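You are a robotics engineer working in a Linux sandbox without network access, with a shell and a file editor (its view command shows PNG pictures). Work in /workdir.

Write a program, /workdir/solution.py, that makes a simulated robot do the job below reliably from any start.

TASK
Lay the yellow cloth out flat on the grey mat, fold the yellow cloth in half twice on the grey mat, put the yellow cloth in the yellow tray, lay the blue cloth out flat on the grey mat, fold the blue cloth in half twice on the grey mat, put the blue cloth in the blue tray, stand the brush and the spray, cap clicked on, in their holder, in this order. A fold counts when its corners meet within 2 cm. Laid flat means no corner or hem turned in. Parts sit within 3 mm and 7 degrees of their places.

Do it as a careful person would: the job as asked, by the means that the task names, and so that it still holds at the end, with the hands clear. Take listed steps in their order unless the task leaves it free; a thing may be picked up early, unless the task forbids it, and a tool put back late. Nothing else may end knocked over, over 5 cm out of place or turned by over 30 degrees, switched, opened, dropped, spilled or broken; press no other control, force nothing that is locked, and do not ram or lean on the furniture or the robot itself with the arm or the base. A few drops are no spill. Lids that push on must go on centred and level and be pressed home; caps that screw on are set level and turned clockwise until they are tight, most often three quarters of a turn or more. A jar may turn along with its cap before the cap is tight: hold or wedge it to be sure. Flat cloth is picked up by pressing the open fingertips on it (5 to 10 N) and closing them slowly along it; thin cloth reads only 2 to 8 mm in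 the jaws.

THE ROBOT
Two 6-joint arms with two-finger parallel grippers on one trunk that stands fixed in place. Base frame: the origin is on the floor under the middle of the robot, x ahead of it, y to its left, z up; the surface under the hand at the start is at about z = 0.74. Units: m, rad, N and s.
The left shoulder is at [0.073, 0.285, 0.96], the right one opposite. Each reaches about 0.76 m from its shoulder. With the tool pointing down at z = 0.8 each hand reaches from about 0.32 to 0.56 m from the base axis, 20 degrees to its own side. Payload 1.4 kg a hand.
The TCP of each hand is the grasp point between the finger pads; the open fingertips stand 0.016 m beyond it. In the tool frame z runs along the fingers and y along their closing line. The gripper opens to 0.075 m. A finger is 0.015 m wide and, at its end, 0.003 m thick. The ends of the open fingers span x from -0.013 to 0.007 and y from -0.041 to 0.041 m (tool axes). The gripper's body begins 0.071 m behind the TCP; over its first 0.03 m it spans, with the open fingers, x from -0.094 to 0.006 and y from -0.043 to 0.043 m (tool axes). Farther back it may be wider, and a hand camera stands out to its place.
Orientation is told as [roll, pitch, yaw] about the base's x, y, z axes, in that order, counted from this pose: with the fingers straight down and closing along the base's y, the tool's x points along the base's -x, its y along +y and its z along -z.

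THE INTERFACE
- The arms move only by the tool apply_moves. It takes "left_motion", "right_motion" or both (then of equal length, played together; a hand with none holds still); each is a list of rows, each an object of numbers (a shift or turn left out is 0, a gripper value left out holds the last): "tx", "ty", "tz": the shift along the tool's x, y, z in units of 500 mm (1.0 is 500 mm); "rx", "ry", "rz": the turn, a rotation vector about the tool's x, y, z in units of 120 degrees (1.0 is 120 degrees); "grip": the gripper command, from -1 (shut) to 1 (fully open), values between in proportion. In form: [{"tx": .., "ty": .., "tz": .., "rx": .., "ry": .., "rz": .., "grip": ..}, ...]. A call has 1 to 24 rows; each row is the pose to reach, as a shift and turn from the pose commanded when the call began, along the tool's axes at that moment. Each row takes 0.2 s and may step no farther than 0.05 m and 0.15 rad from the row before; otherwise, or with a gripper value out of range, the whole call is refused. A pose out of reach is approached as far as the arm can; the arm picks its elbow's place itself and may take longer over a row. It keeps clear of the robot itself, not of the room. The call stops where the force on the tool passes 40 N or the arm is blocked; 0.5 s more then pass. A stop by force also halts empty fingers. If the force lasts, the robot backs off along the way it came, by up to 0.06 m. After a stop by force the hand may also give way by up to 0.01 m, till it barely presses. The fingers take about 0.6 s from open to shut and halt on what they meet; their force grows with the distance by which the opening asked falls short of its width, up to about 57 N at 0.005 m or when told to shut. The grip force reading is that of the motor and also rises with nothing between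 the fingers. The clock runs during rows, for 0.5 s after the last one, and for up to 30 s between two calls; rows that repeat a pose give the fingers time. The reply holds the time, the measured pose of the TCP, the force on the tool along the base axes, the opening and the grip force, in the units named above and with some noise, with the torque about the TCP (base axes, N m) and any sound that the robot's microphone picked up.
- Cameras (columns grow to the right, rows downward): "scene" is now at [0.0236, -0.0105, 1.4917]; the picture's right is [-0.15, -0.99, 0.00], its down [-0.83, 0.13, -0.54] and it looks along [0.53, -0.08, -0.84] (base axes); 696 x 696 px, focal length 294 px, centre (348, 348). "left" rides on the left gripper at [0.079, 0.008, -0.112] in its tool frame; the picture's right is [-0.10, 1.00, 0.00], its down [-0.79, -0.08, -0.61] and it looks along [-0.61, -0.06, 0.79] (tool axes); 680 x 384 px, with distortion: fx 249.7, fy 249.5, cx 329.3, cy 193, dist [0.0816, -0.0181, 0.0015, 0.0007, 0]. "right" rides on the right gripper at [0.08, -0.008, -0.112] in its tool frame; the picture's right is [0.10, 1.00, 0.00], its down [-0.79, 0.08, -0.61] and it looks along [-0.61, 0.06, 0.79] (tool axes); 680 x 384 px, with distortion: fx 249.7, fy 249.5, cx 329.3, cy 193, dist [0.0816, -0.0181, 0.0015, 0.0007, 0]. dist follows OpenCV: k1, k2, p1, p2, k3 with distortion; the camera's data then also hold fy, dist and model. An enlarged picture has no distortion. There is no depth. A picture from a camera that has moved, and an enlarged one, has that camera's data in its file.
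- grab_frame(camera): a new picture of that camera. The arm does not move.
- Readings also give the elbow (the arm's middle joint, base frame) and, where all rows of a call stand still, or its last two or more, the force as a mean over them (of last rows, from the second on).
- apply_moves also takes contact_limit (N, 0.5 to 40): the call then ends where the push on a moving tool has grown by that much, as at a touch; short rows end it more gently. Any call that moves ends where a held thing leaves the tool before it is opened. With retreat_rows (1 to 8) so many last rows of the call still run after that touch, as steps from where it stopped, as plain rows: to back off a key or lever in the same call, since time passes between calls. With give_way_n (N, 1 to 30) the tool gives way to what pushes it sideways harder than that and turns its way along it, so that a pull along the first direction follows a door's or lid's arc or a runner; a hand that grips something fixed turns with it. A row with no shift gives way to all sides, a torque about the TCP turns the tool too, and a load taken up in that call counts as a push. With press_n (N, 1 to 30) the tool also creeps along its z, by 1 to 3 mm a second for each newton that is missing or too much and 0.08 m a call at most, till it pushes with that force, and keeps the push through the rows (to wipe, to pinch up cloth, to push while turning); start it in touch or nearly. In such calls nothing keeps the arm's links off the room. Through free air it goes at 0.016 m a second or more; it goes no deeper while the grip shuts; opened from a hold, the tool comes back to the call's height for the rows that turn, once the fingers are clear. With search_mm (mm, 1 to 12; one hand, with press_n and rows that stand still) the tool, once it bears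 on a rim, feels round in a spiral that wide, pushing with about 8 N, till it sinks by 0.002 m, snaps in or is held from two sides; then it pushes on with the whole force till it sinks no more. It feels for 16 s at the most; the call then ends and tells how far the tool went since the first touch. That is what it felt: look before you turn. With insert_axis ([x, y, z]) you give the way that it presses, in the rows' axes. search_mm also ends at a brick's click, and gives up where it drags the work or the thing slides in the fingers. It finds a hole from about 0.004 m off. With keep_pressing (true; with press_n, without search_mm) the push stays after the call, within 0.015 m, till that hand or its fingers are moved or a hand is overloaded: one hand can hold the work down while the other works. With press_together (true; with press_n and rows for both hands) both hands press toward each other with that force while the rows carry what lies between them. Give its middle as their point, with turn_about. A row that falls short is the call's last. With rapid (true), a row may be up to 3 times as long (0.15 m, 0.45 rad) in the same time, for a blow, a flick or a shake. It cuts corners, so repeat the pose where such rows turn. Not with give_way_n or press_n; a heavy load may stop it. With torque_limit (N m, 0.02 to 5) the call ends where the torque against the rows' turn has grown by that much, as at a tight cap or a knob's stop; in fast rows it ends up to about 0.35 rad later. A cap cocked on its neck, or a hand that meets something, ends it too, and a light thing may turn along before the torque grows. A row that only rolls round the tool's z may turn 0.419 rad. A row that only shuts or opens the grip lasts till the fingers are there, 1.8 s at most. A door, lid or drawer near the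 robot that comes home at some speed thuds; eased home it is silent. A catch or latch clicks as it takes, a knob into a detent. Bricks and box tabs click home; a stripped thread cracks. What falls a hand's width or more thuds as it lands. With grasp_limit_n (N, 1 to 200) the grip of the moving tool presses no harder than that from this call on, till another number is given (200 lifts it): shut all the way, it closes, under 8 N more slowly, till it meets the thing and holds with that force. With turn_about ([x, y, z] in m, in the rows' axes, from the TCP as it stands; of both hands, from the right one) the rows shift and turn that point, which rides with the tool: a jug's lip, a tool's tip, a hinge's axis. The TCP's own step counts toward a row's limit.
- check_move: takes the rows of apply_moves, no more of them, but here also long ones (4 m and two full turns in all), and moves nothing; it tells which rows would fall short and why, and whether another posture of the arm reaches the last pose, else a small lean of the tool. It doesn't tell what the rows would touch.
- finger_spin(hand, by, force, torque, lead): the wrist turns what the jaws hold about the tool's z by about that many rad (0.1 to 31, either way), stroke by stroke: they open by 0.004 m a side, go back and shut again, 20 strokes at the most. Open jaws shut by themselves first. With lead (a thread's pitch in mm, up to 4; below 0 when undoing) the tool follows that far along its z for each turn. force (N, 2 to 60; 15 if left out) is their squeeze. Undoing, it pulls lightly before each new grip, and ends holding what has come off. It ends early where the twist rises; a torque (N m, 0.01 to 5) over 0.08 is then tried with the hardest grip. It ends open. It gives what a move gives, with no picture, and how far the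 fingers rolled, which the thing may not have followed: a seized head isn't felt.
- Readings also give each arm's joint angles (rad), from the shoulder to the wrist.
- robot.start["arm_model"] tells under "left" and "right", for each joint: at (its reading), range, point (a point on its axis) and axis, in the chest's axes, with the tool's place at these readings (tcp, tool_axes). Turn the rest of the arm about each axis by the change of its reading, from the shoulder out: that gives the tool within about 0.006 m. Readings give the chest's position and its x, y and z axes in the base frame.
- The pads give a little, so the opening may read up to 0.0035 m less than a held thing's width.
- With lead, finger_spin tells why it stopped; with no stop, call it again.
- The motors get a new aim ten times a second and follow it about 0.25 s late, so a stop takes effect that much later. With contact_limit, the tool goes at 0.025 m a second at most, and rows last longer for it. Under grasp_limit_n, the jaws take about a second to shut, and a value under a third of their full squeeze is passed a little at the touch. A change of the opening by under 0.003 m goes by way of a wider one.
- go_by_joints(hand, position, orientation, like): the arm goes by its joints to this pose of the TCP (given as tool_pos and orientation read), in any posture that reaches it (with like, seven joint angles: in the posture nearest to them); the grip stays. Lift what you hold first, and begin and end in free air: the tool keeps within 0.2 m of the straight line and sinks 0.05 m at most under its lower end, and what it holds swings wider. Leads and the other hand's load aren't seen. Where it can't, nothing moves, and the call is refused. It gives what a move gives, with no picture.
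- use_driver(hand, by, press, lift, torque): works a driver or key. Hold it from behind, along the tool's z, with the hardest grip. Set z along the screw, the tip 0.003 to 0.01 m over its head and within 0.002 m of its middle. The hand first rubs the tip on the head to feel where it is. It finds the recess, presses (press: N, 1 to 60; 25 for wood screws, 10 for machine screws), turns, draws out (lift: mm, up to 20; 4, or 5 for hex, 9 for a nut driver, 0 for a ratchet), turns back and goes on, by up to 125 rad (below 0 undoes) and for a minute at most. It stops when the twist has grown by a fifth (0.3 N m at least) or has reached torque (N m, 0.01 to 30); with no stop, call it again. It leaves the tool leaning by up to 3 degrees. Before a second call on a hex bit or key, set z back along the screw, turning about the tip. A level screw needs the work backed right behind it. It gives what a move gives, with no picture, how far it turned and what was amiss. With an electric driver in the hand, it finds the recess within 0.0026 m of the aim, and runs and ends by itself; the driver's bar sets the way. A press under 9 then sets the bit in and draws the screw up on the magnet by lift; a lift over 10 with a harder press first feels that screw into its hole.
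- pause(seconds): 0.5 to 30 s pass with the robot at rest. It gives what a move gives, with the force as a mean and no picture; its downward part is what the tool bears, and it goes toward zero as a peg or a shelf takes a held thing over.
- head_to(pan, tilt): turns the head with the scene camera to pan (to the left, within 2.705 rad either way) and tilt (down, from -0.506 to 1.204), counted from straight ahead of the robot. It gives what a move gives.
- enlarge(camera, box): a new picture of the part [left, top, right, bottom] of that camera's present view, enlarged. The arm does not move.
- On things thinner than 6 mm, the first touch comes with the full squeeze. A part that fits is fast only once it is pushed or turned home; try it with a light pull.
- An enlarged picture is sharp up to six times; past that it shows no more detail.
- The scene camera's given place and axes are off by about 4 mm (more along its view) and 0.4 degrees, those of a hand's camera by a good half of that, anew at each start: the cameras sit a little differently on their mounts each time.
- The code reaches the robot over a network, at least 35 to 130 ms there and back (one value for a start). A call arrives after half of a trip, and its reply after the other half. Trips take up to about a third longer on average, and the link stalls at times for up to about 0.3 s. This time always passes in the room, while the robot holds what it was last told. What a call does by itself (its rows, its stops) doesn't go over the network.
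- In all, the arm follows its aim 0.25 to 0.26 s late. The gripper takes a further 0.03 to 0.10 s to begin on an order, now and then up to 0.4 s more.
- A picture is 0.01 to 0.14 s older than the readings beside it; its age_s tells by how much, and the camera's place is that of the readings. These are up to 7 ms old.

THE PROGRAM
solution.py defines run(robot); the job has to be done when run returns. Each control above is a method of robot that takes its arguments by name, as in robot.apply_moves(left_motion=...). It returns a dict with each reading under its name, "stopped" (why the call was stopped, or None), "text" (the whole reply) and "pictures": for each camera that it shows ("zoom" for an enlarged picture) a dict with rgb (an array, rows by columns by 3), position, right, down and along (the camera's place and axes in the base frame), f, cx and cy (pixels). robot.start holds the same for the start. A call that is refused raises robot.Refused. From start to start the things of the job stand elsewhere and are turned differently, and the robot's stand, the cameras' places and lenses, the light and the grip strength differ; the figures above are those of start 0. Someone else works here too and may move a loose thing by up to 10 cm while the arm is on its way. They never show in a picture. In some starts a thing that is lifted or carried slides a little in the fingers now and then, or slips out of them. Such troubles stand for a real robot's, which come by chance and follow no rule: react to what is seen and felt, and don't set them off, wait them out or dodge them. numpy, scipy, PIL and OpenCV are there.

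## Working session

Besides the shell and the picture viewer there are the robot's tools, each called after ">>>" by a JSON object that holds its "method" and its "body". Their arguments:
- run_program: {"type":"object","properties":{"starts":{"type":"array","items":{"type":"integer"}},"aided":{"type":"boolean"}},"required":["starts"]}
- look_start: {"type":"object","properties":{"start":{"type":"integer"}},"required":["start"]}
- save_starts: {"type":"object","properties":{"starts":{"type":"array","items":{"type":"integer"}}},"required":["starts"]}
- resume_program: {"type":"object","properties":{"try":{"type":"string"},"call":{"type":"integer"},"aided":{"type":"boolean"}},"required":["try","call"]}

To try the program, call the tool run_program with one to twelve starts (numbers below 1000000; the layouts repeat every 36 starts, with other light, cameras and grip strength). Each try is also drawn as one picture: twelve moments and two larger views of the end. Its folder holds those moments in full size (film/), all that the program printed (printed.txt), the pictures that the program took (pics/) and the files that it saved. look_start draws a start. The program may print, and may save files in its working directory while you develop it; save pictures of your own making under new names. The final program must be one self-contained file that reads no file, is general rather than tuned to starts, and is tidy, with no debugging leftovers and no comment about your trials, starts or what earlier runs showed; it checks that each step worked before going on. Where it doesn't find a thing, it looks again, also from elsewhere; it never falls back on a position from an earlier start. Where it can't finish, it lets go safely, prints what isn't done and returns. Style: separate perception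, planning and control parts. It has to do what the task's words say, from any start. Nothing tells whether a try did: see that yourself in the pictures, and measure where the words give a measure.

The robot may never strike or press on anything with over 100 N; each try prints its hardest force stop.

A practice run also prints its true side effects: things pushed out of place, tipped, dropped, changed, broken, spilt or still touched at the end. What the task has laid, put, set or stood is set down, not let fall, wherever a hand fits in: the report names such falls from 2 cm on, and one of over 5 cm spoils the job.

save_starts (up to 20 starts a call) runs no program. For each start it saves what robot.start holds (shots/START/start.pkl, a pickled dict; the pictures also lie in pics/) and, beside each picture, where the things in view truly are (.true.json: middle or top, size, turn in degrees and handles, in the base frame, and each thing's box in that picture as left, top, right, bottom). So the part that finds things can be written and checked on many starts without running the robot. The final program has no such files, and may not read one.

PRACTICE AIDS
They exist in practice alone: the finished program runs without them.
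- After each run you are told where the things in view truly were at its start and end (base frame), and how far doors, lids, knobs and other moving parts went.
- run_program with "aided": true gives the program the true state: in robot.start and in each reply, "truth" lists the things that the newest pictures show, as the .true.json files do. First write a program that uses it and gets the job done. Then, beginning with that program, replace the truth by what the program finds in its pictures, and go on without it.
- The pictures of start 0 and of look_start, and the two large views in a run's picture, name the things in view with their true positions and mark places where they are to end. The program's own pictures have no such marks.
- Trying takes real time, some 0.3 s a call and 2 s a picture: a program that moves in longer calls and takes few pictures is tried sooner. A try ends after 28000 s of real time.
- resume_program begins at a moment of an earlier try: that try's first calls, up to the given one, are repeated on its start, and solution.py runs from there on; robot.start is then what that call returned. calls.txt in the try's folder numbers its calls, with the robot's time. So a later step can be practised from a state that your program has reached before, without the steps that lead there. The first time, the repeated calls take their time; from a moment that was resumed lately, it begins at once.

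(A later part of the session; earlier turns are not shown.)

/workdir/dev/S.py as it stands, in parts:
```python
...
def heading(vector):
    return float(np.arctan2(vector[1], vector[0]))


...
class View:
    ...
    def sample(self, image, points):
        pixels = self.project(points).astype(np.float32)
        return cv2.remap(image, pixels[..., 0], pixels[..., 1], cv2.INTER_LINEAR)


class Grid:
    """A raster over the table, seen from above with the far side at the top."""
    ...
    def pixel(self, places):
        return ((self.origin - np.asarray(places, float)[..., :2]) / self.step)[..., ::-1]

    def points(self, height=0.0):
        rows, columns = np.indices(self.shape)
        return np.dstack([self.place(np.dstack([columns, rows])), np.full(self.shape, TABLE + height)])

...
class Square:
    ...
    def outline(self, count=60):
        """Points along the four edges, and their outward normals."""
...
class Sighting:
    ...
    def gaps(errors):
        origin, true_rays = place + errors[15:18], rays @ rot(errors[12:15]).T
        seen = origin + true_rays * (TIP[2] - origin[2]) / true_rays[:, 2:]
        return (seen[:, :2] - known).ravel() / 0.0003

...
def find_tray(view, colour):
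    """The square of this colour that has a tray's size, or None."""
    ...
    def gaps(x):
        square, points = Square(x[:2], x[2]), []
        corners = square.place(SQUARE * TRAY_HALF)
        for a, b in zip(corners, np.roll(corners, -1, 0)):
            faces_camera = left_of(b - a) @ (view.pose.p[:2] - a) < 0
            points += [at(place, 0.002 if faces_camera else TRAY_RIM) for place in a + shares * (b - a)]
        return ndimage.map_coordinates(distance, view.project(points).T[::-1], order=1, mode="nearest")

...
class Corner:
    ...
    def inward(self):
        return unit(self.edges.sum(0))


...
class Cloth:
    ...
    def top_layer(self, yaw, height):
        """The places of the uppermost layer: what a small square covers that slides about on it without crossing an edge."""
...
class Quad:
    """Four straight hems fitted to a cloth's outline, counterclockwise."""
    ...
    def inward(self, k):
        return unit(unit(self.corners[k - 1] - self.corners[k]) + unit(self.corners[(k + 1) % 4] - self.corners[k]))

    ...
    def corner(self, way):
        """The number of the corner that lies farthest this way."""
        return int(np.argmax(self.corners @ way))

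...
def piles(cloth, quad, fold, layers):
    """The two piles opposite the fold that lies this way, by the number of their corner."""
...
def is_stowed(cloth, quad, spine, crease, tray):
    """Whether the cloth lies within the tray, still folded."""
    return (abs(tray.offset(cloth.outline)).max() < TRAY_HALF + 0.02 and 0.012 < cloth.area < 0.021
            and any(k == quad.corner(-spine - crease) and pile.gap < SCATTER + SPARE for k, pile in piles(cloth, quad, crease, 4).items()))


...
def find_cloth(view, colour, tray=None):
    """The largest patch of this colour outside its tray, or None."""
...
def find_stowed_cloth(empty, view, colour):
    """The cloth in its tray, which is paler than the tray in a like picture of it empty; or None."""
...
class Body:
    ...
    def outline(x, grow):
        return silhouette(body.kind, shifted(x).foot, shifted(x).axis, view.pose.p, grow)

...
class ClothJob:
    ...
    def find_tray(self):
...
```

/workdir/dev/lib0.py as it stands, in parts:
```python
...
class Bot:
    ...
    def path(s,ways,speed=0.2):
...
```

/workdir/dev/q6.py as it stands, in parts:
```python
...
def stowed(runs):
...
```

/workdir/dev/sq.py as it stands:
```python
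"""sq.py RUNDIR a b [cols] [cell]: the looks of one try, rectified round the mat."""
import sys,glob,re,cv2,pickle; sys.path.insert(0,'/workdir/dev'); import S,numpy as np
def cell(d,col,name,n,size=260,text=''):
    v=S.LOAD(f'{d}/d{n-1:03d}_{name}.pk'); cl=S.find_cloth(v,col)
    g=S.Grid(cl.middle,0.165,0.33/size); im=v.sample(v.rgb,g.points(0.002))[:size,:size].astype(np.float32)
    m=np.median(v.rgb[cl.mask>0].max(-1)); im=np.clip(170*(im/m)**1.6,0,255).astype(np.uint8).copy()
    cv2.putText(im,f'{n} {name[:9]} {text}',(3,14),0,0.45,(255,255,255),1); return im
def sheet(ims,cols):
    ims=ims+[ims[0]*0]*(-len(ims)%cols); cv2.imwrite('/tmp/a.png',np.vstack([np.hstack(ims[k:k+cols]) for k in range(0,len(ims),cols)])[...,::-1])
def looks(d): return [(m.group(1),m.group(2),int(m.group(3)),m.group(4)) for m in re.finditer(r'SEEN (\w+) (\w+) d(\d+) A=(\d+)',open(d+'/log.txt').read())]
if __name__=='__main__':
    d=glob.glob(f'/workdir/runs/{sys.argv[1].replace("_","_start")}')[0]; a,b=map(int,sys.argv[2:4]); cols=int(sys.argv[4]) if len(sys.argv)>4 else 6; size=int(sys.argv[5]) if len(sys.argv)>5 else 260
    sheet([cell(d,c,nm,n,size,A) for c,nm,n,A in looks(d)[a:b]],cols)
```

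View /tmp/a.png

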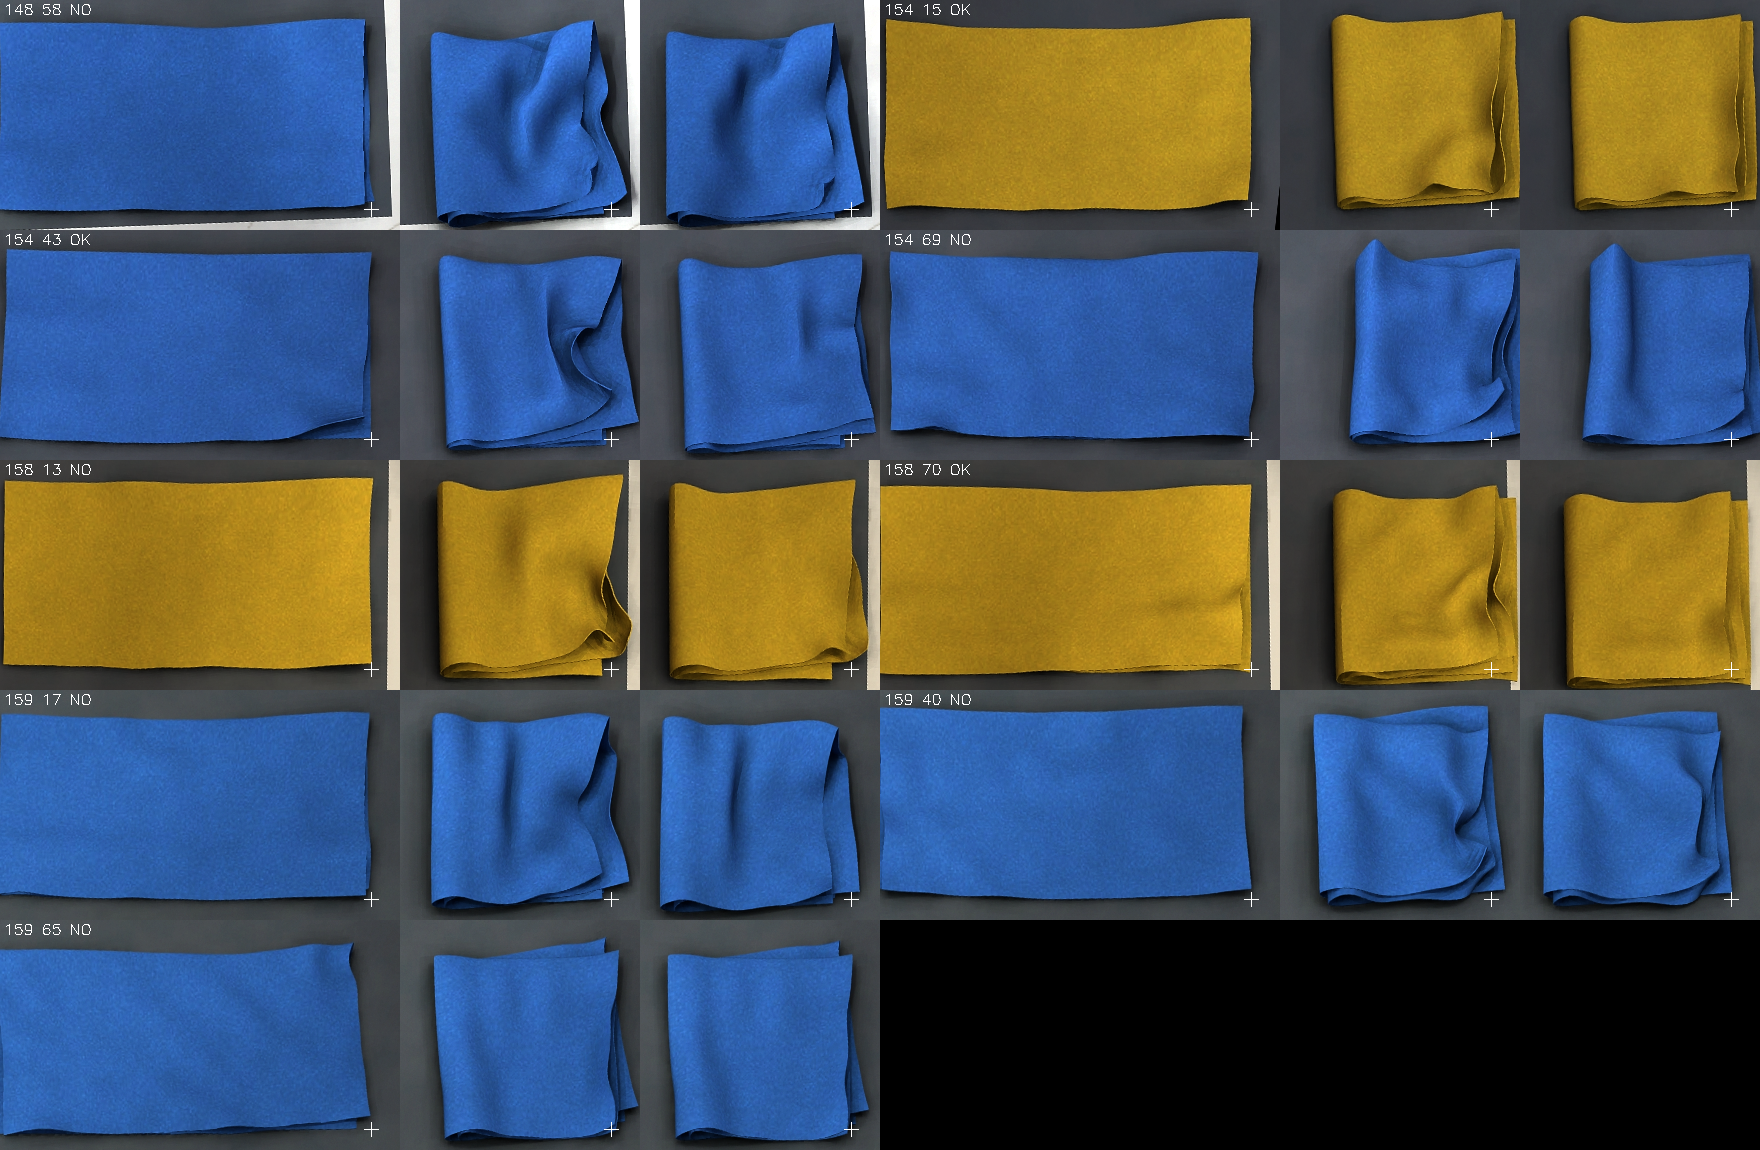

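```bash
cd /workdir && for x in 139:114 154:591 159:170 148:321 149:175 135:506; do s=${x%:*}; n=${x#*:}; grep -B2 -A3 "! $n " runs/074_start$s/log.txt | cut -c1-230; grep "^#$n " runs/074_start$s/texts.txt | grep -o "left_joint angles[^|]*\|right_joint angles[^|]*" | tr '\n' ' '; echo; echo; done; grep -n "def give" -A14 src/10_geometry.py
```

```text
STATE 2
 fold2 90.0 {'left': ([0.408, 0.021], 0.1)} True
   ! 114 apply_moves stopped in row 3 (left hand): the force on the tool passed its limit at 40 N (the readings are from after the stop); the commanded pose is now the measured one []
 landed 10.0 l [0.407 0.023] z=3.4 tilt=2.5 w=49.7 g=0 F=[ 0. -1.  1.] t=152.0 #114 miss [[-0.3, 2.2]]
 closed l [0.406 0.041] z=1.2 tilt=0.8 w=4.8 g=7 F=[ 3. -5. 10.] t=154.4 #115
 squeezed l [0.406 0.041] z=1.2 tilt=0.8 w=4.8 g=8 F=[ 2. -4. 11.] t=155.2 #116
left_joint angles: [0.689, 0.949, 0.0, 1.302, 0.801, 1.716, 0.705]  right_joint angles: [-0.227, -0.304, 0.0, 1.52, 1.185, 1.408, -0.199]  

STATE 2
 fold2 88.0 {'left': ([0.418, 0.014], 0.1)} True
   ! 591 apply_moves stopped in row 3 (left hand): the force on the tool passed its limit at 40 N (the readings are from after the stop); the commanded pose is now the measured one []
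 landed 10.0 l [0.419 0.014] z=3.6 tilt=2.7 w=49.7 g=0 F=[ 0. -0.  1.] t=878.4 #591 miss [[0.6, -0.6]]
 closed l [0.421 0.029] z=1.9 tilt=0.6 w=2.7 g=57 F=[ 3. -5. 11.] t=880.8 #592
 carried l [0.422 0.23 ] z=13.4 tilt=-38.6 w=2.6 g=57 F=[-3. -2.  3.] t=884.8 #593
left_joint angles: [0.648, 1.023, 0.0, 1.178, 0.902, 1.667, 0.613]  right_joint angles: [-0.164, -0.358, 0.0, 1.564, 1.161, 1.478, -0.232]  

STATE 2
 fold2 91.0 {'left': ([0.435, 0.018], 0.1)} True
   ! 170 apply_moves stopped in row 3 (left hand): the force on the tool passed its limit at 40 N (the readings are from after the stop); the commanded pose is now the measured one []
 landed 10.0 l [0.435 0.018] z=3.0 tilt=2.4 w=50.4 g=0 F=[ 2. -2.  0.] t=238.5 #170 miss [[-0.3, 0.2]]
 closed l [0.436 0.036] z=1.6 tilt=0.7 w=4.5 g=6 F=[ 3. -5. 11.] t=240.9 #171
 squeezed l [0.435 0.036] z=1.5 tilt=0.7 w=4.5 g=6 F=[ 2. -4. 10.] t=241.7 #172
left_joint angles: [0.616, 1.133, 0.0, 0.96, 1.026, 1.67, 0.646]  right_joint angles: [-0.241, -0.297, 0.0, 1.503, 1.182, 1.395, -0.138]  

 carried l [0.47  0.096] z=23.5 tilt=-1.3 w=1.2 g=54 F=[-5.  2.  1.] | r [ 0.471 -0.142] z=22.3 tilt=1.3 w=1.9 g=54 F=[ 2.  0. -0.] t=453.1 #316
 pressed l [0.492 0.093] z=3.0 tilt=0.2 w=1.2 g=54 F=[ 2. -1.  8.] | r [ 0.49  -0.141] z=2.0 tilt=-0.0 w=1.9 g=53 F=[-5. -2.  8.] t=457.1 #320
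   ! 321 apply_moves stopped in row 5 (left hand): the force on the tool passed its limit at 40 N (the readings are from after the stop); the commanded pose is now the measured one []
 spread l [0.471 0.096] z=16.8 tilt=-1.1 w=24.7 g=0 F=[ 2. -1. -2.] | r [ 0.474 -0.143] z=15.3 tilt=0.6 w=24.8 g=0 F=[ 5.  2. -1.] t=459.8 #322 [30, 32]
SEEN blue hang d044 A=522 len [190, 256, 221, 256] cgap [1, 1, 5, 6] hgap 4 tips [0.5, 1.0, 1.0, 0.7] over -23 [#328 t=463.9 real=487]
STATE 0
left_joint angles: [0.513, 0.974, 0.0, 1.265, 0.78, 1.466, -1.091]  right_joint angles: [0.401, 0.885, 0.0, 1.431, 0.693, 1.482, -0.878]  

 carried l [0.433 0.091] z=29.3 tilt=0.0 w=2.3 g=53 F=[-5.  3.  1.] | r [ 0.433 -0.091] z=27.8 tilt=-0.1 w=1.8 g=52 F=[-7. -2.  1.] t=244.3 #169
 pressed l [0.421 0.091] z=3.9 tilt=0.7 w=2.3 g=52 F=[ 4. -4.  7.] | r [ 0.419 -0.091] z=2.1 tilt=-0.1 w=1.8 g=52 F=[4. 2. 7.] t=249.4 #174
   ! 175 apply_moves stopped in row 5 (left hand): the force on the tool passed its limit at 40 N (the readings are from after the stop); the commanded pose is now the measured one []
 spread l [0.432 0.095] z=16.9 tilt=-0.6 w=24.1 g=0 F=[ 5. -3. -1.] | r [ 0.432 -0.093] z=17.1 tilt=0.3 w=24.7 g=0 F=[3. 2. 0.] t=252.2 #176 [36, 35]
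SEEN blue hang d017 A=489 len [243, 196, 214, 243] cgap [6, 7, 4, 18] hgap 8 tips [0.7, 0.9, 0.0, 0.0] over -28 [#182 t=256.2 real=311]
STATE 0
left_joint angles: [0.52, 0.915, 0.0, 1.384, 0.806, 1.433, -1.037]  right_joint angles: [0.45, 0.892, 0.0, 1.429, 0.763, 1.258, -1.079]  

STATE 0
 landed 4.0 l [0.582 0.202] z=1.9 tilt=-0.1 w=0.2 g=33 F=[2. 0. 3.] | r [0.424 0.215] z=2.2 tilt=-0.2 w=0.0 g=46 F=[4. 5. 4.] t=729.1 #505 miss [[-2.2, 0.3], [0.5, -0.3]]
   ! 506 apply_moves stopped in row 8 (right hand): the arm was blocked; the commanded pose is now the measured one []
 slid l [0.583 0.202] z=2.7 tilt=0.0 w=0.2 g=34 F=[-0. -0. -0.] | r [0.403 0.229] z=5.2 tilt=-0.2 w=0.0 g=46 F=[ 2.  3. -0.] t=731.9 #506 [[-1.0, 1.0], [-20.0, 14.0]] [[0.0, 0.0], [-25.0, 1.0]]
SEEN yellow stretch d062 A=632 len [246, 256, 256, 250] cgap [8, 5, 1, 3] hgap 5 tips [0.2, 0.9, 0.8, 0.9] over -20 [#513 t=738.0 real=774]
STATE 0
left_joint angles: [0.105, 1.15, 0.0, 0.949, 0.846, 1.134, -1.033]  right_joint angles: [0.967, 1.161, 0.0, 1.056, 0.257, 1.566, 0.066]  

164:    def give(self, pose, force):
165-        """How far the command must lead the tool for the soft joints to push with this force."""
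166-        q = self.joints(pose)
167-        here = self.chain(q)[0]
168-        levers = np.array([self.chain(q + step)[0].p - here.p for step in 1e-5 * np.eye(6)]) / 1e-5
169-        ahead = self.chain(q + levers @ force / self.STIFFNESS)[0]
170-        return Pose(ahead.p - here.p, ahead.R @ here.R.T)
171-
172-    def balls(self, pose, opening=0.04):
173-        """Middles and radii of balls that stand for the fingers, the hand and the forearm."""
174-        motor, elbow, forearm_end, wrist = self.chain(self.joints(pose))[1]
175-        arm = [[*wrist, 0.05], [*(wrist + forearm_end) / 2, 0.063], [*forearm_end, 0.062],
176-               *([*(forearm_end + share * (elbow - forearm_end)), 0.045] for share in (0.2, 0.4, 0.6, 0.8, 1.0)), [*motor, 0.03]]
177-        hand = np.vstack([FINGER_BALLS + np.sign(FINGER_BALLS) * [0, opening / 2, 0, 0], HAND_BALLS])
178-        return np.vstack([np.c_[pose.p + hand[:, :3] @ pose.R.T, hand[:, 3]], arm])
```

```bash
cd /workdir && cat > dev/q9.py <<'EOF'
"""q9.py RUNS: stowed cloths with the top layer and the gaps."""
import sys; sys.path.insert(0,'/workdir/dev')
from q6 import *
from sq import sheet
ims=[]
for name,col,e,v in stowed(sys.argv[1].split(',')):
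    tray=S.find_tray(e,col); cl=S.find_stowed_cloth(e,v,col); q=S.Quad(cl); s=np.array([1.,0]); c=np.array([0,1. if col=='yellow' else -1.])
    g=S.Grid(tray.middle,0.1,0.0005); im=v.sample(v.rgb,g.points(0.008))[:400,:400]; im=np.clip(160*(im/np.median(v.rgb[cl.mask>0].max(-1)))**1.5,0,255).astype(np.uint8).copy()
    P=S.piles(cl,q,c,4); k=q.corner(-s-c)
    for p in cl.outline[::6]: cv2.circle(im,tuple(g.pixel(p).round().astype(int).tolist()),1,(255,0,0),-1)
    for p in cl.top_layer(S.heading(q.inward(0))+np.pi/4,cl.height+0.006)[::12]: cv2.circle(im,tuple(g.pixel(p).round().astype(int).tolist()),1,(255,255,255),-1)
    cv2.putText(im,f'{name} {k in P and round(P[k].gap*1e3)} {S.is_stowed(cl,q,s,c,tray)} {bool(S.find_cloth(v,col,tray))}',(3,16),0,0.55,(255,0,255),2); ims.append(im)
a,b=map(int,sys.argv[2:4]); print(len(ims)); sheet(ims[a:b],4)
EOF
python3 dev/q9.py 074 0 12
```

```text
9
```

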